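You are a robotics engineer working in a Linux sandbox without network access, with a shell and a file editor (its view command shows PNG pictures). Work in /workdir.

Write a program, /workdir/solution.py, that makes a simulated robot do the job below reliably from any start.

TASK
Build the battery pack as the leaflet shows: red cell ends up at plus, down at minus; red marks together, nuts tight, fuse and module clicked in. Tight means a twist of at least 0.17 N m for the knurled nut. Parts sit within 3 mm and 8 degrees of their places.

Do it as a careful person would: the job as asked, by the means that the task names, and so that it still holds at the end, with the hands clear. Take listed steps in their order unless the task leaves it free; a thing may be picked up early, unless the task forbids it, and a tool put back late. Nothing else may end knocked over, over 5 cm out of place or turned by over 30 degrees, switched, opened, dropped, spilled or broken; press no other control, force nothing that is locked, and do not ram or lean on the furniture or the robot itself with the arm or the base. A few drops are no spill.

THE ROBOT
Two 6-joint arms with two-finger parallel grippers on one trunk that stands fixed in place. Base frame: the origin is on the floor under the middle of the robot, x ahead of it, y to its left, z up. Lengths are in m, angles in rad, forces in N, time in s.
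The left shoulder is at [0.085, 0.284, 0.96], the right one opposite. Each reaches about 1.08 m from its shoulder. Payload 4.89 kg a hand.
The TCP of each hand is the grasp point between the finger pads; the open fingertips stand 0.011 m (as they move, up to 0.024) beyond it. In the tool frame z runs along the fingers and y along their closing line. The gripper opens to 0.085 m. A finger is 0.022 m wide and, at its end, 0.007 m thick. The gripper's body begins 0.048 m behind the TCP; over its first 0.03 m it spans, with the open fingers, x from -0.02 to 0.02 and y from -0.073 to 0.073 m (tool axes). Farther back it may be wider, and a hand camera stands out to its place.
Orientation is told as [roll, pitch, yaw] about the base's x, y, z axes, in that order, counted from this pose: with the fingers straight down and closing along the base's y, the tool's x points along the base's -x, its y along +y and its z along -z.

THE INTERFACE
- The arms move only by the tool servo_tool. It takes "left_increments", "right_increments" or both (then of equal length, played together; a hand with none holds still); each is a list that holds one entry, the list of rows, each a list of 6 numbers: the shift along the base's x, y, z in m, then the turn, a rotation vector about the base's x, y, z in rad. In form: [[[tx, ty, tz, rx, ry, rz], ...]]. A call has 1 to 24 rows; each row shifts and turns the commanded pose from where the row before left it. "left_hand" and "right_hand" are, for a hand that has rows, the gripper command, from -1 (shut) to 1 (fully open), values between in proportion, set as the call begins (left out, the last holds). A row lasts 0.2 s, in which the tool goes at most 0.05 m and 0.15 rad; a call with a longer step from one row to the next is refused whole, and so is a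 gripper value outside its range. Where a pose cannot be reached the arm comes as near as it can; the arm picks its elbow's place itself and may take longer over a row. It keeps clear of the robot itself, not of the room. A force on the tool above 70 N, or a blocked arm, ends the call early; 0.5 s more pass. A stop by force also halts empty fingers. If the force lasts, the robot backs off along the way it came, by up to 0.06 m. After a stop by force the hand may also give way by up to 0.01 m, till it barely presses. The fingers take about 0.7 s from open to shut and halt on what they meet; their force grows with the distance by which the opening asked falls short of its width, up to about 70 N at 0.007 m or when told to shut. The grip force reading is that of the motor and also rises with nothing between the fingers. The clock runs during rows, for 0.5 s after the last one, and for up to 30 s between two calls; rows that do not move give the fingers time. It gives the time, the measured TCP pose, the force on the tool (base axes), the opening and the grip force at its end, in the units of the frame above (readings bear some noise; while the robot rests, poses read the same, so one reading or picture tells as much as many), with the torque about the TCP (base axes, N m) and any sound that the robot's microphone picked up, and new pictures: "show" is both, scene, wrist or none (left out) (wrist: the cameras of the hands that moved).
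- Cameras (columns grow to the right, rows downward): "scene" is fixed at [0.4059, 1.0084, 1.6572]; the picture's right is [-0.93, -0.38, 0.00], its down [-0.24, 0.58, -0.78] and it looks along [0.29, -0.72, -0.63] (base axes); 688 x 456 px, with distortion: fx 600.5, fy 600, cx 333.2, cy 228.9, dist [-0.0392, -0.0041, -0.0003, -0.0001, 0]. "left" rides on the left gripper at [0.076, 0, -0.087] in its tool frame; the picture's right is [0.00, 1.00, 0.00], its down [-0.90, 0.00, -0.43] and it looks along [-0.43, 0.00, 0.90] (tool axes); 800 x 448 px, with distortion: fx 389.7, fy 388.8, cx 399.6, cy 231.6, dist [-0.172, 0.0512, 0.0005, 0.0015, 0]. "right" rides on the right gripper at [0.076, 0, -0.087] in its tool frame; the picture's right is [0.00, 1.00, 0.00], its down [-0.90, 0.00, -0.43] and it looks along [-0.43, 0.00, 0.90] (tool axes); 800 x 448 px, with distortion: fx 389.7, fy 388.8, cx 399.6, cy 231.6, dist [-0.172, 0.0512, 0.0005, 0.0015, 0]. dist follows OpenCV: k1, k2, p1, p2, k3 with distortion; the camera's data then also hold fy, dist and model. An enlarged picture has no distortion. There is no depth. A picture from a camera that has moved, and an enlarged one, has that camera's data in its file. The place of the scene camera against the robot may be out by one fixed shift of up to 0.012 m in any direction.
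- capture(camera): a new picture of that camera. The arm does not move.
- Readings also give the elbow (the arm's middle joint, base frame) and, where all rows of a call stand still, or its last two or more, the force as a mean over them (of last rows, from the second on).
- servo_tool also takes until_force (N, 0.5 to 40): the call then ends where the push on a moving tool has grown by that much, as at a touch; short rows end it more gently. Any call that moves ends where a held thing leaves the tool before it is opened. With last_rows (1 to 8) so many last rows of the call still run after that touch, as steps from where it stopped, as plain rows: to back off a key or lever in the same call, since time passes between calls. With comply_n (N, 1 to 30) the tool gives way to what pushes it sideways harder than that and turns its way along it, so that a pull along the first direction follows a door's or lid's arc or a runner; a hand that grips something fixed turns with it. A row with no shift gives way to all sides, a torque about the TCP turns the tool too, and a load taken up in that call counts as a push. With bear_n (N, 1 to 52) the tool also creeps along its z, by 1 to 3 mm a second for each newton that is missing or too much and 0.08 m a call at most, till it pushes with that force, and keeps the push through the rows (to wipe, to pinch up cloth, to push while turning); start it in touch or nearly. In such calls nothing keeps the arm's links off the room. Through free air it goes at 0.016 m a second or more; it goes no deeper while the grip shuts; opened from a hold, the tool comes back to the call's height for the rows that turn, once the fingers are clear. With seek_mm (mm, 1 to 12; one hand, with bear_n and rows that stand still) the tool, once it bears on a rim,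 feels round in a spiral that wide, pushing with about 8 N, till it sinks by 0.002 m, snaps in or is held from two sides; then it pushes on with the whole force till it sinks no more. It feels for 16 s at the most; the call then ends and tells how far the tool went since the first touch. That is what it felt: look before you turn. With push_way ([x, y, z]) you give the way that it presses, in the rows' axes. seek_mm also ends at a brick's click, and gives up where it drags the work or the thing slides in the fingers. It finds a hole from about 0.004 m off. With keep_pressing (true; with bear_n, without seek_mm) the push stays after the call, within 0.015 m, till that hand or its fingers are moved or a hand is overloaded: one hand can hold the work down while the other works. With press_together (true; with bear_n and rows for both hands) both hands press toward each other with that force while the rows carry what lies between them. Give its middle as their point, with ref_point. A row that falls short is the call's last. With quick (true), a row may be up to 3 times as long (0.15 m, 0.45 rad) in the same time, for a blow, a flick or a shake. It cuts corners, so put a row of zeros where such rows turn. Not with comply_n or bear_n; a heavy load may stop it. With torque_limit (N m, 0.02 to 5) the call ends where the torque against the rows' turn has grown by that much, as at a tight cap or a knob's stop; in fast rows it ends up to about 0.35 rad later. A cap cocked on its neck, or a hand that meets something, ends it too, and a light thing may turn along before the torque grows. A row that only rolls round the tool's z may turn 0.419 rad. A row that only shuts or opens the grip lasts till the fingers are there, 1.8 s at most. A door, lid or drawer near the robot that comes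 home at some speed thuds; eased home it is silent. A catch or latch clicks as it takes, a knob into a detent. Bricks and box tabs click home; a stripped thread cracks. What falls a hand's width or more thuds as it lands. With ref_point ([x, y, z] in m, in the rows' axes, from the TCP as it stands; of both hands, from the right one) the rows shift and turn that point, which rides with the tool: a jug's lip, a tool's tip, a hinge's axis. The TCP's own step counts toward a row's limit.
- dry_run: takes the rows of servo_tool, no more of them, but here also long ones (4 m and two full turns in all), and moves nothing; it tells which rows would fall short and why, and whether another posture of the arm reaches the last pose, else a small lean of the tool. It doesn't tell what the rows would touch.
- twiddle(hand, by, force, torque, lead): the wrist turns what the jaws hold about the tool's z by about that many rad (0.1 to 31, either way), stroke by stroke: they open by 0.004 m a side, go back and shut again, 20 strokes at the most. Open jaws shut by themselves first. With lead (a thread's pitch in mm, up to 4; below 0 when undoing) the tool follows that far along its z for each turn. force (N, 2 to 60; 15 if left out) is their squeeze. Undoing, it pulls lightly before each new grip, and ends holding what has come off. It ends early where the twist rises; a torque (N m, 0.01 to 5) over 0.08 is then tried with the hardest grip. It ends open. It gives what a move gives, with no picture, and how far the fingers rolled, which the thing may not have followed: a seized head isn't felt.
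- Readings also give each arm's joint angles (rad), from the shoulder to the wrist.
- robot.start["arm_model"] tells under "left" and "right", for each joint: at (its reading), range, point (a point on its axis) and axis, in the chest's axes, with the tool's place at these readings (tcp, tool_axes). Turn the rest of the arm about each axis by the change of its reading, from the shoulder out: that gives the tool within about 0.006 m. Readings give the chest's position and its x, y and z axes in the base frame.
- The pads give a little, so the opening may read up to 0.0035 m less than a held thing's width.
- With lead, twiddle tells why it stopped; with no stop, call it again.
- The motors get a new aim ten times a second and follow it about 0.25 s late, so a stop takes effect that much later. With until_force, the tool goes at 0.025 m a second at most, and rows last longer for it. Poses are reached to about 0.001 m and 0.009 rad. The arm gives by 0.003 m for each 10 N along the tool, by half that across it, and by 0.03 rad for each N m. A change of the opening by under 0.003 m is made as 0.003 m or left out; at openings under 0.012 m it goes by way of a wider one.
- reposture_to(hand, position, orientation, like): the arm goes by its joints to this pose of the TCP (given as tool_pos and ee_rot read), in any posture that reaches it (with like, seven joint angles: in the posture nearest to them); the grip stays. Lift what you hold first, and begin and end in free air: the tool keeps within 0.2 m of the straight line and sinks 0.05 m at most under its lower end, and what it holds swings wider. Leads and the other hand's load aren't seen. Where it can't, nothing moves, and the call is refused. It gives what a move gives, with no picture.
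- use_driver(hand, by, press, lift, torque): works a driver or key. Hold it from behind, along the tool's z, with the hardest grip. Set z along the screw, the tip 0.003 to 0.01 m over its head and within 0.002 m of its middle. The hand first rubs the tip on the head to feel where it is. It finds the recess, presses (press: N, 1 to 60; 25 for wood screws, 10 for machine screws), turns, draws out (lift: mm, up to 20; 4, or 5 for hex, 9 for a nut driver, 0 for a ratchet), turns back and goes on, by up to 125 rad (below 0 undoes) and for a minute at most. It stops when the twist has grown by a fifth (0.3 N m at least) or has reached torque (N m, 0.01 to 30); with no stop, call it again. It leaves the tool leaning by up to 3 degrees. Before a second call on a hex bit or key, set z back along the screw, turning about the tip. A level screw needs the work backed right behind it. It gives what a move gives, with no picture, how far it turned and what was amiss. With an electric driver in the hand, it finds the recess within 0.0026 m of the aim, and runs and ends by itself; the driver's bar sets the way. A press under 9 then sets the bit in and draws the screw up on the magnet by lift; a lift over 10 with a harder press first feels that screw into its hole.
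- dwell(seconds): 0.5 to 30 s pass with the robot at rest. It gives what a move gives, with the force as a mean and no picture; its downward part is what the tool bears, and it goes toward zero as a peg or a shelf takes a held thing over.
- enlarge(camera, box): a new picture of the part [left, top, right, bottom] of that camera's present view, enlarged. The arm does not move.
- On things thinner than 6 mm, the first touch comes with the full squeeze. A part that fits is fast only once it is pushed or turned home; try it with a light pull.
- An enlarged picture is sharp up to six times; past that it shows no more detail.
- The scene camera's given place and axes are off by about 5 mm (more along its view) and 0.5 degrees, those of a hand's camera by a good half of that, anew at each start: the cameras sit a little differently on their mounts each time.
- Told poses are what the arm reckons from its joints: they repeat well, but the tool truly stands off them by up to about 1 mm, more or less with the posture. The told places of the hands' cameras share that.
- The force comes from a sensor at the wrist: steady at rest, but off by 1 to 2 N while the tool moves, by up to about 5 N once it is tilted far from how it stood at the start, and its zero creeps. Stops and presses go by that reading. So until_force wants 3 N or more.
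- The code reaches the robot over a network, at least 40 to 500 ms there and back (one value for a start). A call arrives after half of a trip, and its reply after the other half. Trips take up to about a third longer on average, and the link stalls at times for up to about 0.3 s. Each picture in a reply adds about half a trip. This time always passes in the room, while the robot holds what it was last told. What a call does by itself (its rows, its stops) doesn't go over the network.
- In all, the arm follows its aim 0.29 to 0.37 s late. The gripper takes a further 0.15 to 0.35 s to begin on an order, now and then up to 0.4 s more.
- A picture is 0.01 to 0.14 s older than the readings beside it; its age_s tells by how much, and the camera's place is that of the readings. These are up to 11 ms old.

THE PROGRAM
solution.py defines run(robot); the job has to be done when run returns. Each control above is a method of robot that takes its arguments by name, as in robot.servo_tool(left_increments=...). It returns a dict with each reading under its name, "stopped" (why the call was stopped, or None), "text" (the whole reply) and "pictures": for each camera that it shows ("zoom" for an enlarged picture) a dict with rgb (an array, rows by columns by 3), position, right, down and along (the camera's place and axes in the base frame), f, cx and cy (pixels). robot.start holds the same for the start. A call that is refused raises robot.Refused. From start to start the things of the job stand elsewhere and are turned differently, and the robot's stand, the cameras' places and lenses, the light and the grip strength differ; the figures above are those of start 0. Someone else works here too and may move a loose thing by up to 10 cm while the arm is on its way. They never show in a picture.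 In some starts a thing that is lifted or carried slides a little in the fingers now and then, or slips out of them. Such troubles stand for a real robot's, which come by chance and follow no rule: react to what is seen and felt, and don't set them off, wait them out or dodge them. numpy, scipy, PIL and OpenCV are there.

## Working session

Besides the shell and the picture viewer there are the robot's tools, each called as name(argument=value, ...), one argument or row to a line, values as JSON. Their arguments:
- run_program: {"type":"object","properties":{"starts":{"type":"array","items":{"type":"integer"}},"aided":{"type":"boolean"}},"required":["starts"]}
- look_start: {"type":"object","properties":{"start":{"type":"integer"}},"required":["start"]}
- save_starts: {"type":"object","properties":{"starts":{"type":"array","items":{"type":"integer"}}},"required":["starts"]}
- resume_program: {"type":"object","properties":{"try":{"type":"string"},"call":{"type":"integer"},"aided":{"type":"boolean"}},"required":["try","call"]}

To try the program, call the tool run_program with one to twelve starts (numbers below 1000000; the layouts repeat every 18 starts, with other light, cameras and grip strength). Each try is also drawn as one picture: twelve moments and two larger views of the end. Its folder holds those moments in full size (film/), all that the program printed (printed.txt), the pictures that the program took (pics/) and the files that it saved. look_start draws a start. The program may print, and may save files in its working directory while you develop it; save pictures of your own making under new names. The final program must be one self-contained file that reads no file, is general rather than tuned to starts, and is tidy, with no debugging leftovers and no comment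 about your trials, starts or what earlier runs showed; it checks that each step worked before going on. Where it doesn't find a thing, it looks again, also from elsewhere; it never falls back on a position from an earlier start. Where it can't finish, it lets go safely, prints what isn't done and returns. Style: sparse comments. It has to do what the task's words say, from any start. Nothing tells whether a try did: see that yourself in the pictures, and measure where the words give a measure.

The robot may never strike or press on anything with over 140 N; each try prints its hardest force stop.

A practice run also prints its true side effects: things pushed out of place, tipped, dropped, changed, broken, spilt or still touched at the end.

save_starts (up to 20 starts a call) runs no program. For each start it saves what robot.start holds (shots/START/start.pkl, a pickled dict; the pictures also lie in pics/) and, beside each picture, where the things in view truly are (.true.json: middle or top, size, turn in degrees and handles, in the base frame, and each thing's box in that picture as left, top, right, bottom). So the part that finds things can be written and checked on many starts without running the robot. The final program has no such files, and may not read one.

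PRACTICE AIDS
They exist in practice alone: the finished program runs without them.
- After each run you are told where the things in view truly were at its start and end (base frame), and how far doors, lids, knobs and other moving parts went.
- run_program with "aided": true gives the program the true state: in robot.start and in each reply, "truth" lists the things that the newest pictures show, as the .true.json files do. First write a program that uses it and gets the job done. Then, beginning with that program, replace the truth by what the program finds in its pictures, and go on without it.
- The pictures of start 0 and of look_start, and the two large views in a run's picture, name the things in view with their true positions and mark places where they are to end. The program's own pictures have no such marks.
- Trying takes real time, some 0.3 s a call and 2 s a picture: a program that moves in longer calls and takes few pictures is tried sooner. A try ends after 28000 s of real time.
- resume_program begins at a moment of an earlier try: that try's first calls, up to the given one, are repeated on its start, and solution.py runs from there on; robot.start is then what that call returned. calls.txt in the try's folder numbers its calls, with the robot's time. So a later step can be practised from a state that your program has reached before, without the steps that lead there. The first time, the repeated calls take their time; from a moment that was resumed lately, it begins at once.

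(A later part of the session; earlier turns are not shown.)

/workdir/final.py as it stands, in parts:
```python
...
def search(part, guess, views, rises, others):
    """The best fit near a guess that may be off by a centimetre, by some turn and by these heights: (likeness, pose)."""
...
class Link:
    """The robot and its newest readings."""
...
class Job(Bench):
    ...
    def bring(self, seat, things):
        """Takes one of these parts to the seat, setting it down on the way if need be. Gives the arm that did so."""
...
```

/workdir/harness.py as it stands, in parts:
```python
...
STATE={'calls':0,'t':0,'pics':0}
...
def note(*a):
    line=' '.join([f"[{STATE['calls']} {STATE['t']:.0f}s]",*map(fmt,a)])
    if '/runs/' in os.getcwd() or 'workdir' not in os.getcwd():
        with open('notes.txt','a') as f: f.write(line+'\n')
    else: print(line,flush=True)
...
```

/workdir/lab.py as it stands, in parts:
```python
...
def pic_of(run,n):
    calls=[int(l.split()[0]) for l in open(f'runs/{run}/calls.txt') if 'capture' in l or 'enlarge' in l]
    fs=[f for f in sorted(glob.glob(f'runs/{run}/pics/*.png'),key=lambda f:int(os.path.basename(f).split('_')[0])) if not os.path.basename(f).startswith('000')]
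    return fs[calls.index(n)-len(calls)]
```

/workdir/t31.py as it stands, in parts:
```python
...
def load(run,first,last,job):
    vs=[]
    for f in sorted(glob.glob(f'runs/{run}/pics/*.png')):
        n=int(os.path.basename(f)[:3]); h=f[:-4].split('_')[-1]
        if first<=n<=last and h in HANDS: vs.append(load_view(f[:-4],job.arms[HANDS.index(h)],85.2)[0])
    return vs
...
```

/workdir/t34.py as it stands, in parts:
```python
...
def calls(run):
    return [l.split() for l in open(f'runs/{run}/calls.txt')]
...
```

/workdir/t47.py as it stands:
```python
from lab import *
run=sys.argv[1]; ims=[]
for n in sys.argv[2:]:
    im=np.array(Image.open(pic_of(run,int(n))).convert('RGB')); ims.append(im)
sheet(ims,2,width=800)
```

```bash
cd /workdir; ls runs/053_start197; grep -v -E "servo_tool$|capture$|enlarge$" runs/053_start197/calls.txt | head; grep -v -E "servo_tool$|capture$|enlarge$" runs/053_start198/calls.txt | head; cat runs/053_start197/printed.txt; cat src/40_arm.py
```

```text
calls.txt
film
film.png
pics
printed.txt
solution.py
While putting in the nut at y -68: the nut does not bite and is to be turned over.
The battery pack is built.


# ---------------------------------------------------------------- the arms

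class Trouble(Exception):
    pass


class Link:
    """The robot and its newest readings."""

    def __init__(self, robot):
        self.robot, self.reading = robot, dict(robot.start)

    def call(self, control, **arguments):
        try:
            reply = getattr(self.robot, control)(**arguments)
        except self.robot.Refused as refusal:
            raise Trouble(f'{control} was refused: {refusal}')
        self.reading.update(reply)
        return reply


class Arm(Linkage):
    def __init__(self, link, name):
        super().__init__(name)
        self.link = link
        self.correction = np.eye(4)
        self.lens = View(link.reading['pictures'][name])
        self.mount = inverse(self.pose) @ self.lens.told
        self.aim = self.pose
        self.held = self.hold = self.grasp = None
        self.mishaps = Counter()

    def read(self, key):
        return np.array(self.link.reading[f'{self.name}_{key}'])

    @property
    def pose(self):
        pose = shift(*self.read('tool_pos') + self.bias)
        pose[:3, :3] = Rotation.from_euler('xyz', self.read('ee_rot')).as_matrix()
        return pose @ turn(Y, 180)

    @property
    def joints(self):
        return np.delete(self.read('joint angles'), 2)

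    @property
    def opening(self):
        return float(self.read('gripper_width')) / MM

    def play(self, poses, opening=None, **options):
        """Steers the commanded pose through these poses. Gives the reason if that was stopped."""
        if opening is not None:
            options[f'{self.name}_hand'] = float(np.clip(opening / 42.5 - 1, -1, 1))
        for first in range(0, len(poses), 24):
            stretch = [self.aim, *poses[first:first + 24]]
            rows = [between(a, b).round(6).tolist() for a, b in zip(stretch, stretch[1:])]
            stopped = self.link.call('servo_tool', **{f'{self.name}_increments': [rows]}, **options)['stopped']
            # Readings scatter round the commanded pose, so they only nudge its estimate.
            miss = between(stretch[-1], self.pose)
            self.aim = self.pose if stopped or np.linalg.norm(miss[:3]) > 1.5 * MM else nudge(stretch[-1], 0.3 * miss)
            if stopped:
                return stopped

    def follow(self, poses, opening=None):
        stopped = self.play([*poses, poses[-1]], opening)
        if stopped:
            raise Trouble(f'the {self.name} arm was stopped: {stopped}')
        if distance(self.pose, poses[-1]) > 0.01:
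            note('short', show(poses[0]), show(poses[-1]), show(self.pose), len(poses), self.joints, self.solve(poses[-1]), self.link.reading['text'][:600])
            raise Trouble(f'the {self.name} arm fell short')

    def stretch(self, target, step):
        way = between(self.aim, target)
        count = int(max(np.linalg.norm(way[:3]) / step, np.linalg.norm(way[3:]) / (3 * step))) + 1
        return [nudge(self.aim, way * k / count) for k in range(1, count + 1)]

    def line(self, target, step=0.03, opening=None):
        self.follow(self.stretch(target, step), opening)

    def settle(self, target):
        """The arm ignores very small steps, so it takes up the last bit with a hop."""
        for _ in range(3):
            miss = between(self.pose, target)
            if np.linalg.norm(miss[:2]) < 0.3 * MM and np.linalg.norm(miss[3:]) < 0.006:
                break
            self.aim = self.pose
            self.follow([*self.stretch(raised(target, 3 * MM), 0.02), target])

    def feel(self, target, force=4.0, step=0.005):
        """Goes straight toward the target. True if it touched something on the way."""
        return bool(self.play(self.stretch(target, step), until_force=force))

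    def set_opening(self, width):
        self.play([self.aim], width)

    def bear(self, force, rows, **options):
        reply = self.link.call('servo_tool', **{f'{self.name}_increments': [[[0.0] * 6] * rows]}, bear_n=force, push_way=[0, 0, -1], **options)
        note('  bear', force, between(self.aim, self.pose) / MM, self.read('force'), reply.get('heard'), str(reply['stopped'])[30:90])
        self.aim = self.pose
        return reply.get('heard')

    def push(self, force, rows=2, **options):
        """Bears down with this force and eases off again. Gives the lowest pose and what was heard."""
        heard, loaded = self.bear(force, rows, **options), self.pose
        for _ in range(3):
            if self.read('force')[2] < 8:
                break
            self.bear(4, rows, comply_n=2)
        return min(loaded, self.pose, key=lambda pose: pose[2, 3]), heard

    def roll_left(self, pose, way):
        """How many degrees the wrist can still roll from this pose, about the tool's z (way 1) or against it (way -1)."""
        return np.degrees(ROLL_END + way * self.side * self.solve(pose)[0][5])

    def roll(self, way, opening=None, step=23, pivot=np.eye(4), **options):
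        """Sets the fingers, then rolls the wrist as far as it goes."""
        degrees = way * self.roll_left(self.aim, way)
        angles = np.linspace(0, degrees, int(abs(degrees) / step) + 2)
        return self.play([self.aim @ pivot @ turn(Z, a) @ inverse(pivot) for a in angles], opening, **options)

    def sweep(self, start, end):
        """Joint angles from start to end, close enough for one row each."""
        count = 1
        while True:
            joints = np.linspace(start, end, count + 1)
            poses = self.chain(joints)[0]
            steps = np.array([between(a, b) for a, b in zip(poses, poses[1:])])
            excess = max(np.linalg.norm(steps[:, :3], axis=1).max() / 0.046, np.linalg.norm(steps[:, 3:], axis=1).max() / 0.138)
            if excess <= 1:
                return joints[1:]
            count = max(count + 1, int(count * excess))

    def cloud(self):
        opening = max(round(self.opening), 0)
        if self.held is None:
            return hand_cloud(OPEN, min(opening, OPEN))[::3]
        return np.vstack([hand_cloud(opening, opening)[::3], apply(self.grasp, self.held.part.cloud)])

    def route(self, target, terrain, other, berth=0.015):
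        """Poses that lead to the target over everything on the bench and clear of the other arm, if there are any."""
        goal, strain = self.solve(target)
        if not np.isfinite(strain):
            raise Trouble(f'a pose is out of the {self.name} arm\'s reach')
        own = self.cloud()
        theirs = cKDTree(np.vstack([apply(other.pose, other.cloud()), skin(other.chain(other.joints)[1])]))

        def room(joints):
            pose, balls = self.chain(joints)
            points = np.vstack([apply(pose, own), skin(balls)])
            return np.array([-terrain.rise(points, WIDE), theirs.query(points[::4], distance_upper_bound=berth + 0.02)[0].min() - berth])

        needed = np.minimum(room(self.joints) - 0.002, np.clip(room(goal) - 0.002, 0, 0.008))
        for height, back in ((0, 0), (0.03, 0), (0.06, 0), (0.1, 0), (0.15, 0), (0.06, 0.12), (0.15, 0.2)):
            aside = shift(-back, self.side * back, height)
            stops = [self.solve(self.within_reach(aside @ pose))[0] for pose in (self.pose, target) if height]
            stops = [self.joints, *stops, goal]
            path = np.vstack([self.sweep(a, b) for a, b in zip(stops, stops[1:])])
            halves = (path + np.vstack([stops[0], path[:-1]])) / 2
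            if all((room(joints) >= needed).all() for joints in np.vstack([path, halves])):
                return self.chain(path)[0]

    def travel(self, poses):
        if poses is None:
            raise Trouble(f'there is no free way for the {self.name} arm')
        self.follow(poses, OPEN if self.held is None else None)

    def facing(self, point, yaw, lean, reach):
        """The tool's pose from which its camera looks at a point from this far."""
        tool = pointing(point, yaw, lean)
        camera = tool @ self.mount
        return shift(*point - camera[:3, 3] - reach * camera[:3, 2]) @ tool

    def view(self, picture):
        picture = dict(picture, position=np.array(picture['position']) + self.bias)
        return View(picture, self.correction, [(finger_pieces(self.opening * MM), self.pose)])

    def look(self):
        return self.view(self.link.call('capture', camera=self.name)['pictures'][self.name])

    def look_at(self, points):
        """An enlarged picture that takes in these points."""
        pixels = np.clip(self.lens.project(points, self.pose @ self.mount @ self.correction), 0, self.lens.size)
        low, high = pixels.min(0), pixels.max(0)
        half = self.lens.size / 2 * np.clip(((high - low + 30) / self.lens.size).max(), 1 / 6, 1)
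        middle = np.clip((low + high) / 2, half, self.lens.size - half)
        area = np.r_[middle - half, middle + half].astype(int).tolist()
        return self.view(self.link.call('enlarge', camera=self.name, box=area)['pictures']['zoom'])
```

View /workdir/runs/053_start198/film.png

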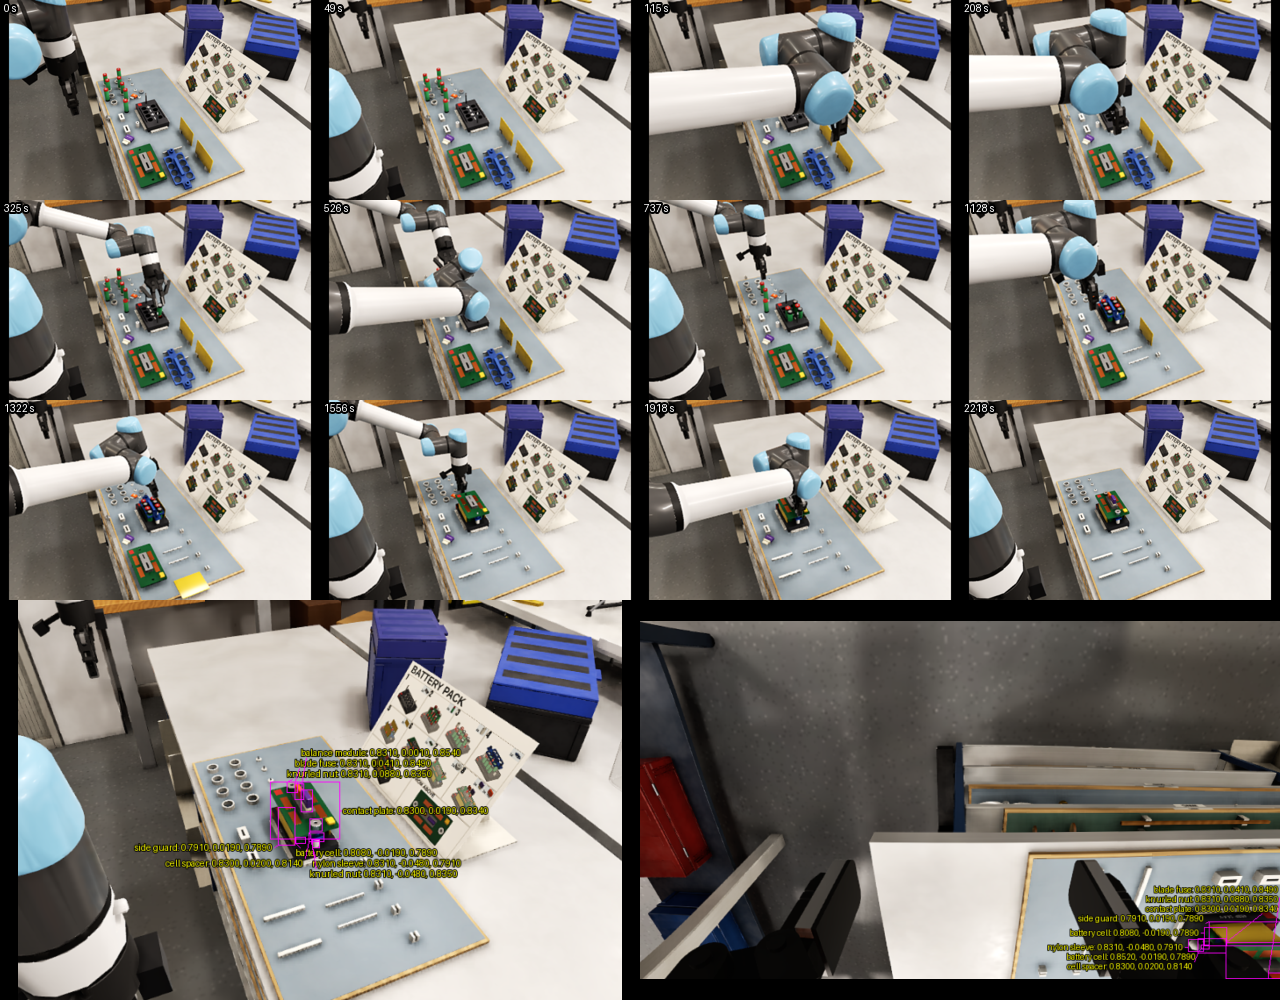

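```bash
cd /workdir && grep -h -E "bear 50" runs/0[45]*/notes.txt | sed -E 's/ +/ /g' | cut -c1-200 | awk '{print}' | tail -40; grep -l -i -E "force (on|above)|70 N|overload" runs/*/notes.txt
```

```text
[681 1410s] bear 50 [ 0.2 -0.4 -15.6 12.3 -81. 7.3] [ 0.4 2.2 48.6] snap 
[568 1226s] bear 50 [ -1.6 0. -9. 2.4 -80. 6.4] [-2.6 1.4 49.3] None 
[576 1246s] bear 50 [ -0.3 -0.1 -3.3 -5. -16. -0. ] [-2. 0.9 50.1] snap 
[640 1377s] bear 50 [ -0.4 -0.4 -12.4 -7.4 -80. 11. ] [-1.8 1.7 49. ] snap 
[751 1586s] bear 50 [ -1.1 -0.5 -8.9 9.9 -37. -2.4] [-4.2 3.1 50.6] snap 
[777 1642s] bear 50 [ -1.1 0. -14.7 -0.9 -86. -1. ] [-1.7 -3. 48.8] snap 
[1000 1977s] bear 50 [ -0.8 -0.4 -10.4 -10.4 -47.9 0.6] [ 0.3 1.1 48.8] snap 
[1026 2034s] bear 50 [ 0. -0.4 -19.7 16.5 -75.2 4.6] [-1.6 -1.2 48.2] snap 
[605 1426s] bear 50 [ -1.1 -0.9 -11.3 9.7 -69.1 4.4] [-2.5 0.7 49.9] snap 
[631 1490s] bear 50 [ -0.7 -0.1 -12.8 -0.7 -95. -3. ] [ 0.3 -1.1 48.9] snap 
[639 1509s] bear 50 [-2.1 -0.2 -1.1 10.6 -4. -0.1] [-0.6 0.5 51. ] None 
[601 1439s] bear 50 [ -1.4 0. -8.9 -17.8 -44.1 1.2] [-2.8 1.9 50.4] snap 
[691 1642s] bear 50 [ -0.6 0.2 -15.3 34.1 -87.5 -1.3] [-2.3 -1.9 48.9] snap 
[684 1561s] bear 50 [ -1.4 0.4 -9.8 -2. -43. -5.1] [-3.4 -0.7 49.6] snap 
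[723 1650s] bear 50 [ -0.2 -0.1 -17.8 13.4 -87. 5.8] [-1.5 1.3 48.9] snap 
[587 1190s] bear 50 [ -1.7 0.6 -9.2 -10.4 -57.9 -4.6] [-0.9 -3.5 50.3] None 
[595 1206s] bear 50 [-0.3 0.1 -3.1 -1.9 39. 1.8] [ 0. -1. 49.] snap 
[630 1280s] bear 50 [ -1.2 -0.1 -14.6 5.2 -103. -3.2] [-1. -2. 47.2] snap 
[605 1314s] bear 50 [ -1.7 0.4 -9.4 -0.8 -56. -5.5] [-4.1 -1.2 49. ] snap 
[642 1395s] bear 50 [ -0.6 0.5 -16.6 2.7 -114. 1.2] [-3.6 -3.5 46.5] snap 
[908 2189s] bear 50 [ -1.6 0.6 -8. -8.4 -50. -2.5] [-0.1 -3.3 49.6] None 
[916 2209s] bear 50 [ 0.6 -0.3 -3.4 5. -5. 1. ] [ 0.7 0.5 48.8] snap 
[948 2288s] bear 50 [ 0. 0.1 -19. 24.6 -82.2 2.1] [-2.2 -3.3 48.4] snap 
[710 1622s] bear 50 [ -1.9 1.2 -9.1 -28.9 -66. -14.7] [ 0. 2.7 49.3] None 
[718 1642s] bear 50 [ 0.9 0.4 -2.4 -3.9 -3. -3.1] [ 0.7 -0.1 51.1] snap 
[756 1730s] bear 50 [ 0. -0.6 -14.4 3.9 -82. 2.2] [ 1.6 1.4 48.5] snap 
[782 1638s] bear 50 [ -1.7 -0.3 -11.2 13.7 -68.1 4.5] [-2.6 0.7 49.2] snap 
[806 1692s] bear 50 [ -0.9 -0.1 -13.4 15.3 -97.1 -1.8] [-3.1 -2.4 47.4] snap 
[690 1578s] bear 50 [ -1.5 0.4 -11.4 -1.5 -73. -0. ] [-2.9 1.1 47.6] snap 
[814 1842s] bear 50 [ -1.1 -0.3 -14.2 2.2 -101. -5.4] [-2.9 -0.2 45.7] snap 
[613 1340s] bear 50 [ -0.3 0.2 -11.9 -6.1 -54. -7.9] [-2.8 -1.9 50.1] snap 
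[651 1422s] bear 50 [ -0.3 -0.3 -17.6 1.1 -82. -4.1] [-0.7 -1.7 48.6] snap 
[593 1286s] bear 50 [ -1.3 0.1 -9.8 -10.9 -50. -1.9] [ 1.1 0.9 49.1] snap 
[617 1340s] bear 50 [ -0.4 -0.9 -15.4 12.7 -84.1 4.9] [-0.8 1.4 49.4] snap 
[613 1360s] bear 50 [ -1.1 0.5 -10.3 -7.7 -49. -6.9] [-1.1 1.3 49.9] snap 
[651 1448s] bear 50 [ -0.1 -0.3 -14.4 21.9 -73.3 0.6] [-1.9 1.3 48.4] snap 
[635 1352s] bear 50 [ -0.8 0.2 -11. 2. -47. 0.6] [-0.2 -1.1 50. ] snap 
[674 1435s] bear 50 [ -0.1 -0.4 -15.9 26.5 -82.4 0.1] [-0.6 0. 48.7] snap 
[606 1333s] bear 50 [ -1.5 -0.1 -10.4 -9.4 -63. -5.1] [-3. -0.8 50.1] snap 
[643 1420s] bear 50 [ -0.4 0. -14.4 6.1 -96. -3.5] [-3.4 -3.4 48.3] snap 
runs/024_start29/notes.txt
```

```bash
cd /workdir && cat full.sh; sed -n '70,200p' harness.py | cut -c1-200; grep -i -B6 -A3 -E "force (on|above)|70 N|overload" runs/024_start29/notes.txt | cut -c1-260 | head -30
```

```text
#!/bin/bash
# solution.py = the real run() with notes and checkpoints
cat > /workdir/solution.py <<F
import sys; sys.path.insert(0,'/workdir')
import harness
def run(robot):
    harness.STATE['record']=True
    harness.whole(robot)
F
cd /workdir && python3 -c "import harness"
            pose=arm.pose@arm.grasp; v=arm.look_at(apply(pose,arm.held.part.cloud)); os.makedirs('fits',exist_ok=True)
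            pickle.dump((arm.held.part.name,arm.held.part.pieces,pose,[v],(1.5,.5,1.5,1,2,1),(1.5*MM,arm.pose[:3,:3]),{},(pose,0)),open(f"fits/{STATE['calls']:04d}_z_{arm.held.part.name}.pkl",'wb'))
Job.regard=regard

def whole(robot):
    achieve,prepare=Job.achieve,Job.prepare
    def a(job,seat): achieve(job,seat); checkpoint(job,seat.label)
    def p(job): prepare(job); checkpoint(job,'prepared')
    Job.achieve,Job.prepare=a,p
    try: run(robot)
    finally: timing()
_persist=persist
def persist(label,attempts,step):
    def s(again):
        try: return step(again)
        except Trouble as e: note('TROUBLE',label,e); raise
    return _persist(label,attempts,s)

def inject(plan,seed):
    """drops parts on purpose on their way to the seat. plan: {seat index: (low, high) share of the way}"""
    rng=np.random.default_rng(seed); align=Job.align
    def a(job,grab,seat):
        k=len(job.built)
        if k in plan:
            low,high=plan.pop(k); arm=grab.arm; home=job.pack@seat.pose@grab.twin@inverse(arm.grasp); travel=Arm.travel
            def t(self,poses):
                if self is not arm or poses is None: return travel(self,poses)
                Arm.travel=travel
                d=np.array([np.linalg.norm((p@arm.grasp-job.pack)[:2,3]) for p in poses]); want=rng.uniform(low,high)
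                n=max(int(np.argmin(np.abs(d-want))),0); self.follow(poses[:n+1]); note('INJECTED drop',seat.label,show(inverse(job.pack)@self.pose@self.grasp))
                self.set_opening(self.hold.width+10); self.set_opening(max(self.hold.width-8,0)); raise Trouble('injected')
            Arm.travel=t
        return align(job,grab,seat)
    Job.align=a

_follow=Arm.follow
def follow(self,poses,opening=None):
    try: _follow(self,poses,opening)
    except Trouble as e:
        note('FOLLOW',len(poses),between(self.pose,poses[-1])/MM,self.joints*100,self.solve(poses[-1])[0]*100,self.read('force'),odd_text(self.link.reading)); raise
Arm.follow=follow

def lay(plan):
    """lays guards down on purpose. plan: {seat index: (x, y, yaw)} in the pack frame"""
    align=Job.align
    def a(job,grab,seat):
        k=len(job.built)
        if k in plan:
            x,y,yaw=plan.pop(k); arm=grab.arm; held=arm.pose@arm.grasp
            goal=shift(*job.pack[:3,3]+(x,y,.012))@turn(Z,yaw)@turn(Y,20)@shift(*-held[:3,3])@held; tool=goal@inverse(arm.grasp)
            job.go(arm,raised(tool,.06)); arm.feel(tool); arm.set_opening(85); arm.line(raised(arm.pose,.06)); arm.held=None
            job.loose=[t for t in job.loose if distance(t.pose,held)>.1 or t.part is not GUARD]; note('INJECTED lay'); raise Trouble('injected')
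        return align(job,grab,seat)
    Job.align=a
[421 969s]   regard 0.90 [-1.4  1.1 -0.5  1.3  1.4 -0.1]
[421 969s] pack 0.99 [ 0.2 -0.6 -0.1 -0.  -0.   0.1]
[425 977s]   regard 0.89 [ 0.  -0.  -0.1 -0.3  1.2 -0. ]
[425 977s] pack 0.99 [ 0.3 -0.6  0.  -0.  -0.1  0.3]
[427 981s] aligned [-0.   0.   0.   1.6 -1.3  3.5]
[428 983s] sunk 5.30 [-0.3 -0.   5.4  0.   0.1 -3.5] [-0.2  1.6  1.4] [0.5 1.6 0.3]
[432 996s] first stroke [-1.1  1.  20.3] [1.8 1.9 4.7] [ 60. 200.  40.] 22.70 None
[435 1007s] stroke [ 0.4  0.3 -1.4] [0.9 0.  0.4] [ 10. 110.  60.] 30.00 22.40 22.7 0.32 None
[438 1018s] stroke [ 0.5  0.3 -0.3] [2.9 1.9 0.4] [ 40. 130.  50.] 40.00 22.40 18.3 -0.34 None
[441 1029s] stroke [-0.2  0.4 -1. ] [3.8 2.2 0.4] [-10. 170.  50.] 20.00 22.70 17.6 -0.17 None
```

```bash
cd /workdir && cat >> harness.py <<'E'

_call3=Link.call
def call3(self,control,**kw):
    r=_call3(self,control,**kw)
    if control=='servo_tool' and '/runs/' in os.getcwd():
        h='left' if 'left_increments' in kw else 'right'
        chain='<'.join(f.name for f in traceback.extract_stack()[::-1] if '/src/' in f.filename and f.name not in('call','play','<lambda>'))[:60]
        opts={k:v for k,v in kw.items() if 'increments' not in k}
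        line=f"[{STATE['calls']} {STATE['t']:.0f}s] {h} {chain} {opts} p={np.round(np.array(r[h+'_tool_pos'])*1000,1)} F={np.array(r[h+'_force'])} w={r[h+'_gripper_width']*1000:.1f} {r['stopped']}"
        open('trace.txt','a').write(line+'\n')
        s=str(r['stopped'])
        if r['stopped'] and not any(w in s for w in('grew','left the tool')) and 'seek_mm' not in kw: note('STOP',line)
    return r
Link.call=call3
E
./full.sh
```

```text
(no output)
```

run_program(
  starts=[197,198],
)

```text
start 197: the program ran to its end; ended at 2146 s after 871 calls; force stops 0; side effects: none; picture: runs/054_start197/film.png
truly, at the start (base frame, m): battery cell middle [0.657, 0.288, 0.785], turned -55.0 degrees; battery cell middle [0.65, 0.185, 0.785], turned -90.0 degrees; battery cell middle [0.623, 0.074, 0.785], turned -111.0 degrees; battery cell middle [0.648, 0.032, 0.785], turned 0.0 degrees; battery cell middle [0.704, 0.282, 0.785], turned -15.0 degrees; battery cell middle [0.723, 0.16, 0.785], turned 95.0 degrees; battery cell middle [0.729, 0.113, 0.785], turned -45.0 degrees; battery cell middle [0.734, 0.035, 0.785], turned 123.0 degrees; nylon sleeve middle [0.61, 0.203, 0.763], turned 140.0 degrees; side guard middle [0.861, -0.245, 0.788], turned -90.0 degrees; nylon sleeve middle [0.826, 0.059, 0.763], turned -125.0 degrees; side guard middle [0.861, -0.375, 0.788], turned -90.0 degrees; cell spacer middle [0.784, -0.353, 0.767], turned 87.0 degrees; contact plate middle [0.668, -0.31, 0.768], turned -90.0 degrees; knurled nut middle [0.797, 0.312, 0.751], turned 171.0 degrees; knurled nut middle [0.608, 0.268, 0.756], turned 165.0 degrees
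truly, at the end (base frame, m): battery cell middle [0.758, -0.118, 0.789], turned -24.0 degrees; nylon sleeve middle [0.781, -0.012, 0.791], turned 155.0 degrees; side guard middle [0.74, -0.079, 0.789], turned -90.0 degrees; cell spacer middle [0.78, -0.08, 0.814], turned 89.0 degrees; contact plate middle [0.78, -0.079, 0.834], turned -90.0 degrees; knurled nut middle [0.78, -0.147, 0.835], turned 120.0 degrees; knurled nut middle [0.781, -0.011, 0.835], turned 64.0 degrees; blade fuse middle [0.78, -0.058, 0.848], turned 90.0 degrees; balance module middle [0.78, -0.098, 0.854], turned 89.0 degrees
While putting in the cell at x -22, y 39: the left arm was stopped: stopped in row 8 (left hand): the held thing left the tool; the commanded pose is now the measured one.
While putting in the nut at y -68: the nut does not bite and is to be turned over.
The battery pack is built.

start 198: the program ran to its end; ended at 1671 s after 754 calls; force stops 0; side effects: none; picture: runs/054_start198/film.png
truly, at the start (base frame, m): battery cell middle [0.7, 0.34, 0.785], turned -115.0 degrees; battery cell middle [0.7, 0.285, 0.785], turned -90.0 degrees; battery cell middle [0.677, 0.211, 0.785], turned 82.0 degrees; battery cell middle [0.738, 0.097, 0.785], turned -156.0 degrees; battery cell middle [0.778, 0.365, 0.785], turned 163.0 degrees; battery cell middle [0.76, 0.285, 0.785], turned -65.0 degrees; battery cell middle [0.76, 0.23, 0.785], turned -115.0 degrees; battery cell middle [0.76, 0.175, 0.785], turned -90.0 degrees; nylon sleeve middle [0.712, 0.409, 0.753], turned 157.0 degrees; side guard middle [0.911, -0.145, 0.788], turned -90.0 degrees; nylon sleeve middle [0.754, -0.013, 0.763], turned 175.0 degrees; side guard middle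 [0.911, -0.275, 0.788], turned -90.0 degrees; cell spacer middle [0.819, -0.269, 0.766], turned -92.0 degrees; contact plate middle [0.718, -0.21, 0.768], turned -90.0 degrees; knurled nut middle [0.648, 0.089, 0.752], turned 131.0 degrees; knurled nut middle [0.847, 0.207, 0.756], turned -17.0 degrees
truly, at the end (base frame, m): battery cell middle [0.852, -0.02, 0.789], turned -87.0 degrees; battery cell middle [0.809, -0.02, 0.789], turned -121.0 degrees; battery cell middle [0.852, 0.059, 0.789], turned -148.0 degrees; nylon sleeve middle [0.831, 0.088, 0.791], turned 142.0 degrees; nylon sleeve middle [0.83, -0.048, 0.791], turned 168.0 degrees; side guard middle [0.79, 0.02, 0.789], turned -90.0 degrees; cell spacer middle [0.83, 0.019, 0.814], turned 90.0 degrees; contact plate middle [0.83, 0.019, 0.834], turned -90.0 degrees; knurled nut middle [0.83, -0.048, 0.835], turned 93.0 degrees; knurled nut middle [0.83, 0.088, 0.835], turned -104.0 degrees; blade fuse middle [0.831, 0.041, 0.849], turned 90.0 degrees; balance module middle [0.831, 0.0, 0.854], turned 90.0 degrees
While putting in the sleeve at y -68: the sleeve is not where it was.
While putting in the guard at x -40: the right arm was stopped: stopped in row 3 (right hand): the held thing left the tool; the commanded pose is now the measured one.
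While putting in the module: the right arm was stopped: stopped in row 9 (right hand): the held thing left the tool; the commanded pose is now the measured one.
The battery pack is built.
```

```bash
cd /workdir && cat > t72.py <<'E'
from lab import *
run=sys.argv[1]; a,b=map(int,sys.argv[2:4])
rows=[l.split() for l in open(f'runs/{run}/calls.txt') if l.split()[0].isdigit()]
out=''
for p,r in zip(rows,rows[1:]):
    n=int(r[0])
    if a<=n<=b:
        if r[3] in('capture','enlarge'):
            j=json.load(open(pic_of(run,n)[:-4]+'.json')); j=j.get('camera') if isinstance(j.get('camera'),dict) else j
            out+=f"\n{n} {r[1]} {os.path.basename(pic_of(run,n))[4:9]} {np.round(np.array(j['position'])*1000).astype(int)} {np.round(j['along'][2],2)}:"
        else: out+=' %.1f'%(float(r[1])-float(p[1]))
print(out)
E
python3 t72.py 053_start198 560 720 | cut -c1-200; head -3 runs/053_start198/calls.txt; ls runs/053_start198/pics | head -4; cat runs/053_start198/pics/$(ls runs/053_start198/pics | grep json | tail -1)
```

```text
 2.0
561 1354.0 left. [ 703    8 1085] -0.9: 1.9
563 1356.1 left. [ 593    8 1084] -0.9: 4.1 3.3
566 1363.7 right [ 596 -170 1084] -0.9: 1.9
568 1365.7 right [ 706 -170 1084] -0.9: 2.1
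570 1368.0 right [ 706 -350 1084] -0.9: 1.9
572 1370.0 right [ 596 -350 1084] -0.9: 33.5
574 1403.7 zoom. [555  88 948] -0.9: 4.5
576 1408.3 zoom. [690 167 948] -0.9: 3.7
578 1412.3 right [ 691 -340  862] -0.57: 1.4 3.6 1.2 2.3 1.5
584 1422.5 right [ 690 -340  822] -0.57: 5.0 5.7 1.7 3.2
589 1438.3 left. [ 724  281 1003] -0.49: 1.4 3.2 1.6 1.5 1.7 6.0 1.1 3.5
598 1458.4 left. [ 789   95 1004] -0.9: 5.4
600 1464.0 zoom. [ 543  -52 1053] -0.64: 3.9 2.1 1.5 1.4 3.1
606 1476.1 left. [787  97 950] -0.88: 1.9 1.5 1.4 1.7 1.7 1.5
613 1486.0 left. [790  99 975] -0.88: 2.6 2.2 3.2 1.7 1.6 1.7 3.7
621 1502.9 right [ 720 -311  909] -0.76: 2.6 3.2 2.1 1.4 4.6 3.3
628 1520.3 right [832 -81 974] -0.76: 3.8 1.4 2.4
632 1528.1 right [831 -82 937] -0.76: 3.7 1.4 1.5 2.0 2.3 1.8
639 1540.9 right [831 -82 956] -0.76: 5.7 3.9
642 1550.7 left. [770 205 917] -0.9: 2.1 3.1 1.4 1.5 1.7 2.8 2.3
650 1565.8 left. [ 733  419 1084] -0.9: 1.9
652 1567.8 left. [ 623  418 1084] -0.9: 2.1
654 1570.0 left. [ 623  238 1084] -0.9: 1.9
656 1572.1 left. [ 733  238 1084] -0.9: 2.3
658 1574.6 left. [ 733   58 1085] -0.9: 1.9
660 1576.7 left. [ 623   58 1084] -0.9: 3.9 3.4
663 1584.1 right [ 626 -121 1084] -0.9: 1.9
665 1586.2 right [ 736 -120 1083] -0.9: 2.1
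667 1588.4 right [ 736 -301 1084] -0.9: 1.9
669 1590.5 right [ 626 -300 1084] -0.9: 17.8
671 1608.5 zoom. [555  87 949] -0.9: 4.5
673 1613.2 zoom. [690 165 948] -0.9: 4.8
675 1618.2 left. [842 233 915] -0.88: 2.1 3.3 2.3 1.3 5.9 1.8
682 1635.1 left. [892  44 997] -0.9: 2.5 2.6
685 1640.4 left. [894  45 954] -0.9: 2.5 1.4 1.5 1.2 1.3 1.2 5.7 4.4 1.9 1.3 3.8 1.5 1.4 1.5 1.6 5.0 1.3 1.2 3.9 1.6 5.2 2.3 1.3 3.8 1.6 4.5 1.4 1.3 3.8 1.6 4.3 1.4 1.2 3.9 1.6
1 2.8 s servo_tool
2 6.2 s servo_tool
3 6.4 s capture
000_left.json
000_left.png
000_right.json
000_right.png
{"position": [0.7067, -0.0005, 0.9725], "right": [-0.0045, 1.0, 0.0058], "down": [0.5629, -0.0022, 0.8266], "along": [0.8266, 0.007, -0.5628], "f": 389.7, "cx": 399.6, "cy": 231.6, "fy": 388.8, "dist": [-0.172, 0.0512, 0.0005, 0.0015, 0], "model": "radial", "age_s": 0.026}
```

```bash
cd /workdir && python3 t47.py 053_start198 642 675; python3 t72.py 053_start197 420 819 | cut -c1-220
```

```text
 4.6 6.0 1.8
423 1027.2 left. [840 -63 998] -0.9: 2.6 1.7 1.6 2.9
428 1036.4 left. [837 -61 956] -0.91: 2.9 1.7 1.7 1.4 1.7 1.4 6.0 4.7 2.6 1.4 4.1 1.7 1.9 5.0 2.2 1.5 4.1 1.7 1.7 1.6 1.9 4.7 1.6 1.5 4.1 1.7 1.7 1.9 4.7 1.7 1.6 4.1 1.8 1.6 1.7 1.9 4.6 1.7 1.5 4.2 1.7 1.7 1.6 1.9 4.9 1.
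498 1194.3 left. [707   2 998] -0.9: 10.0
500 1204.7 left. [725 328 921] -0.9: 2.9 3.4 1.7 1.9 3.3
506 1218.3 left. [626  58 931] -0.9: 2.2 3.7 1.7 2.0
511 1228.3 left. [626  58 916] -0.9: 9.4 4.1
514 1242.1 right [624 -95 875] -0.34: 2.1 4.9 2.4 1.9 6.1 1.4
521 1261.2 right [ 698 -200  982] -0.94: 2.2 5.2 1.7 2.5
526 1273.2 right [ 696 -201  981] -0.94: 5.0
528 1278.6 right [ 618 -198  918] -0.91: 2.5 3.3 2.4 1.7 6.2 1.2
535 1296.3 right [ 858 -157  996] -0.9: 2.8 1.8 1.7 2.8
540 1305.8 right [ 856 -159  954] -0.9: 2.9 1.7 1.6 1.5 1.7 1.5 5.9 6.3 2.1 1.5 4.1 1.7 1.7 1.7 1.9 4.7 2.2 1.5 4.1 1.8 4.3 1.7 1.4 4.1 1.6 1.7 1.7 1.9 4.5 2.4 1.5 4.1 1.6 1.7 1.8 1.9 4.5 2.1 1.6 4.1 1.7 1.8 4.6 1.7 1.4 
617 1523.0 zoom. [ 690 -146 1044] -0.9: 5.7
619 1529.0 zoom. [ 826  -68 1044] -0.9: 7.1 2.7
622 1539.2 zoom. [ 830 -225 1043] -0.9: 4.0
624 1543.6 zoom. [ 714 -266 1013] -0.76: 4.6 3.0
627 1551.6 left. [ 716  380 1086] -0.9: 2.2
629 1554.2 left. [ 606  380 1085] -0.9: 2.6
631 1557.3 left. [ 607  200 1085] -0.9: 2.2
633 1559.8 left. [ 716  200 1086] -0.9: 2.7
635 1562.9 left. [ 716   20 1085] -0.9: 2.2
637 1565.5 left. [ 606   20 1086] -0.9: 4.4 3.6
640 1573.8 right [ 606 -158 1083] -0.9: 2.2
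642 1576.5 right [ 716 -158 1083] -0.9: 2.4
644 1579.3 right [ 715 -338 1083] -0.9: 2.3
646 1582.0 right [ 606 -338 1084] -0.9: 9.2
648 1591.6 right [ 673 -418  945] -0.94: 2.7 3.5 2.5 1.8 5.6
654 1608.1 right [ 555 -331  834] -0.34: 2.2 3.7 2.1 1.7
659 1618.2 right [ 557 -328  820] -0.33: 8.6
661 1627.2 right [ 716 -432  936] -0.83: 2.9 3.2 2.4 1.8 4.8
667 1642.6 right [ 548 -367  865] -0.57: 2.2 3.7 1.7 1.7
672 1652.3 right [ 546 -368  852] -0.57: 2.7
674 1655.4 right [ 587 -379  916] -0.9: 2.4 3.3 2.3 1.6 6.0 1.3
681 1672.8 right [ 857 -158  995] -0.9: 2.7 1.6 1.7 2.9
686 1682.1 right [ 856 -157  952] -0.9: 2.9 1.7 1.6 1.5 1.4 1.5 5.9 4.9 2.1 1.5 4.1 1.7 1.9 5.1 1.7 1.5 4.1 1.7 1.7 1.9 4.7 1.6 1.6 4.1 1.7 1.6 1.9 5.2 1.6 1.5 4.2 1.7 1.6 1.7 1.9 4.7 1.7 1.5 4.2 1.7 1.7 1.7 1.9 5.7 1.7 
757 1838.8 right [ 748 -215  996] -0.9: 6.2
759 1845.4 right [ 578 -128  936] -0.83: 2.7 3.4 1.7 1.8 6.2 1.6
766 1863.2 right [655 -58 958] -0.57: 2.8 2.6
769 1869.0 right [663 -57 932] -0.63: 5.8
771 1875.2 zoom. [ 842  155 1013] -0.63: 4.5 2.4 1.6 3.5 3.5 1.6 1.8
779 1894.5 right [653 -57 940] -0.54: 5.0
781 1899.8 right [ 589 -128  904] -0.64: 2.6 4.5 1.6 1.8 3.7
787 1914.5 right [ 668 -338  876] -0.64: 2.2 3.6 1.8 1.9
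792 1924.4 right [ 669 -337  861] -0.64: 5.7
794 1930.4 right [ 790 -330  935] -0.82: 2.5 3.3 1.7 1.8 5.3
800 1945.5 right [656 -97 972] -0.57: 2.5 1.7 1.8 2.7
805 1954.6 right [658 -98 936] -0.58: 5.7
807 1960.8 zoom. [ 843  134 1014] -0.63: 4.6 2.1 1.7 1.7 1.7 3.5 3.5 2.7 1.9
817 1984.6 right [ 655 -100  950] -0.56: 2.1 4.1
```

View /workdir/pics/a.png

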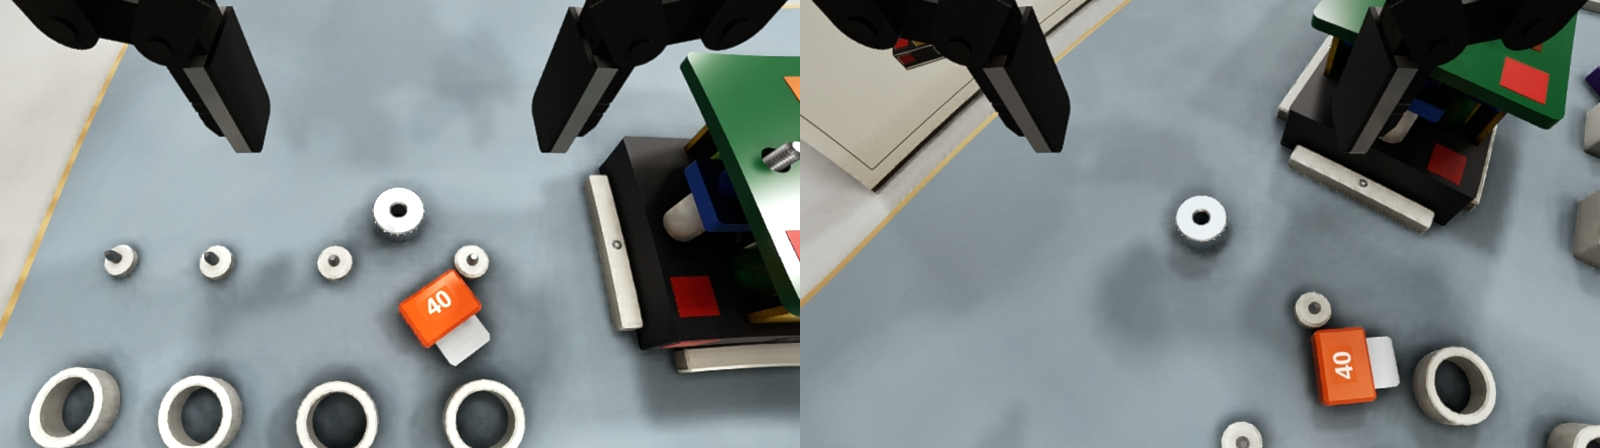

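```bash
cd /workdir && tail -32 runs/054_start197/trace.txt | sed -E 's/ +/ /g; s/; the commanded pose is now the measured one//; s/<bring<attempt.*(e|a|s|t|<) \{/ {/' | cut -c1-200; python3 t72.py 054_start197 800 880 | cut -c1-200
```

```text
[832 2050s] right bear<push<press<is_home<attempt<persist<achieve<run {'bear_n': 4, 'push_way': [0, 0, -1], 'comply_n': 2} p=[779.7 -57.7 888.4] F=[-0.5 -1. 5.1] w=0.0 None
[833 2052s] right follow<line<press<is_home<attempt<persist<achieve<run {} p=[780.2 -57.6 941.4] F=[ 0.1 -0.8 0.5] w=0.0 None
[834 2058s] right follow<travel<go<reach_for<pick<bring<attempt<persist<achiev {'right_hand': 1.0} p=[688.3 -92.7 856.8] F=[-0.7 0.3 1.6] w=84.8 None
[836 2060s] right follow<line<reach_for<pick<bring<attempt<persist<achieve<run {'right_hand': 0.19999999999999996} p=[687.3 -91.3 856.9] F=[-0.7 -0.2 1.5] w=50.8 None
[837 2064s] right feel<reach_for<pick<bring<attempt<persist<achieve<run {'until_force': 4.0} p=[687.3 -91.6 775.2] F=[-0.2 0.6 1.5] w=50.8 None
[838 2066s] right set_opening<close_on<pick<bring<attempt<persist<achieve<run {'right_hand': -0.15294117647058825} p=[687.2 -91.5 775.3] F=[0.1 0.9 1.9] w=43.9 None
[839 2068s] right follow<line<pick<bring<attempt<persist<achieve<run {} p=[687.5 -91.5 805.2] F=[0. 0.5 1.2] w=43.9 None
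[840 2072s] right follow<travel<go<set_down<bring<attempt<persist<achieve<run {} p=[ 759.1 -391.7 830.8] F=[-0.7 -0.7 1. ] w=43.9 None
[842 2074s] right follow<line<set_down<bring<attempt<persist<achieve<run {} p=[ 758.7 -393.2 830.6] F=[ 0.3 -0.4 0.5] w=43.9 None
[843 2078s] right feel<set_down<bring<attempt<persist<achieve<run {'until_force': 4.0} p=[ 759. -393. 775.7] F=[-0.4 -0.8 0.7] w=43.9 stopped in row 12 (right hand): the force on the tool changed by a
[844 2080s] right set_opening<release<set_down<bring<attempt<persist<achieve<r {'right_hand': 0.3647058823529412} p=[ 759. -393. 775.7] F=[ 0. -1. 0.5] w=58.0 None
[845 2082s] right follow<line<release<set_down<bring<attempt<persist<achieve<r {} p=[ 758.7 -392.9 815.6] F=[ 0.2 -0.5 0.3] w=58.0 None
[847 2088s] right follow<travel<go<reach_for<pick<bring<attempt<persist<achiev {'right_hand': 1.0} p=[ 770.7 -365. 825.9] F=[ 0.4 -3.4 -1.3] w=84.8 None
[849 2090s] right follow<line<reach_for<pick<bring<attempt<persist<achieve<run {'right_hand': 0.12941176470588234} p=[ 770.5 -365.8 825.9] F=[ 0.7 -3.5 -1.7] w=48.0 None
[850 2094s] right feel<reach_for<pick<bring<attempt<persist<achieve<run {'until_force': 4.0} p=[ 770.6 -366. 771.4] F=[ 0.5 -3.5 -1.6] w=48.0 None
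[851 2096s] right set_opening<close_on<pick<bring<attempt<persist<achieve<run {'right_hand': -0.388235294117647} p=[ 770.6 -366. 771.5] F=[ 0.7 -3.6 -1.7] w=34.0 None
[852 2097s] right follow<line<pick<bring<attempt<persist<achieve<run {} p=[ 770.7 -365.9 791. ] F=[ 0.6 -3.5 -1.8] w=34.0 None
[853 2103s] right follow<travel<go<align<install {} p=[764. -98. 936.4] F=[-0.3 0.2 1.5] w=34.0 None
[855 2106s] right follow<settle<align<install<bring<attempt<persist<achieve<ru {} p=[766.6 -97.8 944.2] F=[-0.6 -0.1 1. ] w=34.0 None
[856 2108s] right follow<settle<align<install<bring<attempt<persist<achieve<ru {} p=[766.5 -97.8 944.1] F=[-0.2 0.1 1. ] w=34.0 None
[857 2109s] right follow<settle<align<install<bring<attempt<persist<achieve<ru {} p=[766.3 -98.3 944.1] F=[-0.3 -0.1 1.2] w=34.0 None
[858 2112s] right feel<align<install<bring<attempt<persist<achieve<run {'until_force': 4.0} p=[766.3 -98.3 904.9] F=[-0.1 0.5 1.4] w=34.0 None
[860 2119s] left follow<travel<side_view<regard_aside<align<install<bring<att {'left_hand': 1.0} p=[814.3 33.6 970.5] F=[-0.6 0.2 -0.2] w=85.2 None
[862 2124s] left follow<travel<park<side_view<regard_aside<align<install<brin {'left_hand': 1.0} p=[ 480.2 460.3 1029.6] F=[0.4 0. 0.7] w=85.2 None
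[863 2126s] right follow<settle<align<install<bring<attempt<persist<achieve<ru {} p=[763.8 -98.6 899.5] F=[ 0.2 -0.1 0.9] w=34.0 None
[864 2128s] right feel<sink<install<bring<attempt<persist<achieve<run {'until_force': 10} p=[763.3 -98.8 893.1] F=[-1. 0.2 5.8] w=34.0 None
[865 2132s] right bear<push<install<bring<attempt<persist<achieve<run {'bear_n': 50, 'push_way': [0, 0, -1], 'comply_n': 3} p=[763.6 -98.3 876.9] F=[-2.7 -0.6 48.5] w=34.0 None
[866 2135s] right bear<push<install<bring<attempt<persist<achieve<run {'bear_n': 4, 'push_way': [0, 0, -1], 'comply_n': 2} p=[764.8 -98.5 877.8] F=[3.1 1.8 3.7] w=34.0 None
[867 2138s] right set_opening<release<install<bring<attempt<persist<achieve<ru {'right_hand': -0.10588235294117643} p=[764.8 -98.6 877.8] F=[-0.4 -0.3 1. ] w=37.9 None
[868 2140s] right follow<line<release<install<bring<attempt<persist<achieve<ru {} p=[764. -98.3 916.3] F=[-0.1 0.5 0.3] w=37.9 None
[870 2142s] right set_opening<let_go<withdraw<persist<run {'right_hand': 0.032941176470588474} p=[764. -98.3 916.1] F=[-0.1 0.5 0.6] w=43.9 None
[871 2146s] right follow<travel<park<withdraw<persist<run {'right_hand': 1.0} p=[ 479.6 -458.8 1027.5] F=[ 0.2 -0.9 1. ] w=85.2 None
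 1.5 1.5 1.4 1.7 1.9
805 1979.7 right [ 722 -195  996] -0.9: 6.6
807 1986.8 right [ 576 -129  936] -0.82: 2.5 3.6 1.6 1.7 6.2 1.6
814 2004.4 right [654 -58 959] -0.56: 2.5 2.7
817 2010.0 right [655 -56 920] -0.57: 5.2
819 2015.6 zoom. [ 843  154 1013] -0.64: 4.4 1.9 1.7 3.4 3.5 1.8 1.7
827 2034.3 right [651 -56 940] -0.54: 2.9 2.6 3.6 3.4 3.5 1.9 5.4
835 2058.0 right [ 589 -127  902] -0.64: 1.9 4.5 1.9 1.8 3.6
841 2072.2 right [ 669 -338  877] -0.64: 2.2 3.6 1.6 2.0
846 2081.9 right [ 670 -337  861] -0.64: 5.6
848 2087.9 right [ 790 -332  935] -0.82: 2.5 3.3 1.9 1.7 5.3
854 2103.0 right [656 -97 972] -0.57: 3.0 1.7 1.7 2.7
859 2112.4 right [664 -98 956] -0.68: 6.4
861 2119.1 zoom. [ 842  135 1016] -0.63: 4.7 2.5 1.7 3.5 3.5 2.6 1.9
869 2139.9 right [656 -98 953] -0.57: 2.1 4.2
```

```bash
cd /workdir && cat > solution.py <<'E'
def run(robot):
    print(robot.start.get('stopped'), robot.start.get('t'))
E
```

```text
(no output)
```

resume_program(
  try="053_start197",
  call=420,
)

```text
start 197: the program ran to its end; ended at 1019 s after 0 calls; force stops 0; side effects: pack nut1 is still touched; picture: runs/055_start197/film.png
truly, at the start (base frame, m): battery cell middle [0.657, 0.288, 0.785], turned -55.0 degrees; battery cell middle [0.65, 0.185, 0.785], turned -90.0 degrees; battery cell middle [0.623, 0.074, 0.785], turned -111.0 degrees; battery cell middle [0.648, 0.032, 0.785], turned 0.0 degrees; battery cell middle [0.704, 0.282, 0.785], turned -15.0 degrees; battery cell middle [0.723, 0.16, 0.785], turned 95.0 degrees; battery cell middle [0.729, 0.113, 0.785], turned -45.0 degrees; battery cell middle [0.734, 0.035, 0.785], turned 123.0 degrees; nylon sleeve middle [0.61, 0.203, 0.763], turned 140.0 degrees; side guard middle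 [0.861, -0.245, 0.788], turned -90.0 degrees; nylon sleeve middle [0.826, 0.059, 0.763], turned -125.0 degrees; side guard middle [0.861, -0.375, 0.788], turned -90.0 degrees; cell spacer middle [0.784, -0.353, 0.767], turned 87.0 degrees; contact plate middle [0.668, -0.31, 0.768], turned -90.0 degrees; knurled nut middle [0.797, 0.312, 0.751], turned 171.0 degrees; knurled nut middle [0.608, 0.268, 0.756], turned 165.0 degrees
truly, at the end (base frame, m): battery cell middle [0.759, -0.067, 0.789], turned 160.0 degrees; battery cell middle [0.759, -0.092, 0.789], turned -45.0 degrees; battery cell middle [0.759, -0.118, 0.789], turned -23.0 degrees; battery cell middle [0.803, -0.119, 0.789], turned -135.0 degrees; battery cell middle [0.802, -0.04, 0.789], turned -104.0 degrees; battery cell middle [0.758, -0.041, 0.789], turned 35.0 degrees; battery cell middle [0.802, -0.067, 0.789], turned 153.0 degrees; battery cell middle [0.802, -0.092, 0.789], turned 168.0 degrees; nylon sleeve middle [0.781, -0.012, 0.791], turned 156.0 degrees; side guard middle [0.821, -0.079, 0.789], turned -90.0 degrees; nylon sleeve middle [0.78, -0.147, 0.791], turned -82.0 degrees; side guard middle [0.74, -0.08, 0.789], turned 90.0 degrees; cell spacer middle [0.781, -0.079, 0.814], turned -90.0 degrees; contact plate middle [0.78, -0.08, 0.834], turned -90.0 degrees; knurled nut middle [0.797, 0.312, 0.751], turned 171.0 degrees; knurled nut middle [0.609, 0.269, 0.776], turned 163.0 degrees
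None 1018.9
```

```bash
cd /workdir && python3 build.py go >/dev/null; python3 - <<'E'
import re,glob,numpy as np
for f in sorted(glob.glob('runs/054*/trace.txt')):
    for l in open(f):
        F=np.array(re.search(r'F=\[([^\]]*)\]',l).group(1).split(),float)
        if np.linalg.norm(F)>11 and "'bear_n': 50" not in l: print(f[5:17],re.sub(r'<bring.*? \{',' {',re.sub(' +',' ',l))[:190].strip())
E
grep -h "closed" runs/05[0-4]*/notes.txt runs/04[7-9]*/notes.txt | python3 -c "
import sys,re,numpy as np
for l in sys.stdin:
    F=np.array(re.findall(r'\[([^\]]*)\]',l)[-1].split(),float)
    if np.linalg.norm(F)>12: print(l.strip())
"
```

```text
054_start197 [404 1017s] right bear<push<press<is_home<attempt<persist<achieve<run {'bear_n': 12, 'push_way': [0, 0, -1], 'comply_n': 2} p=[821.3 -78.9 846.8] F=[-0.5 -1. 11.7] w=0.0 None
054_start197 [431 1076s] right bear<push<press<is_home<attempt<persist<achieve<run {'bear_n': 12, 'push_way': [0, 0, -1], 'comply_n': 2} p=[741.9 -78.8 846.5] F=[ 0.4 -0.9 11.8] w=0.0 None
```

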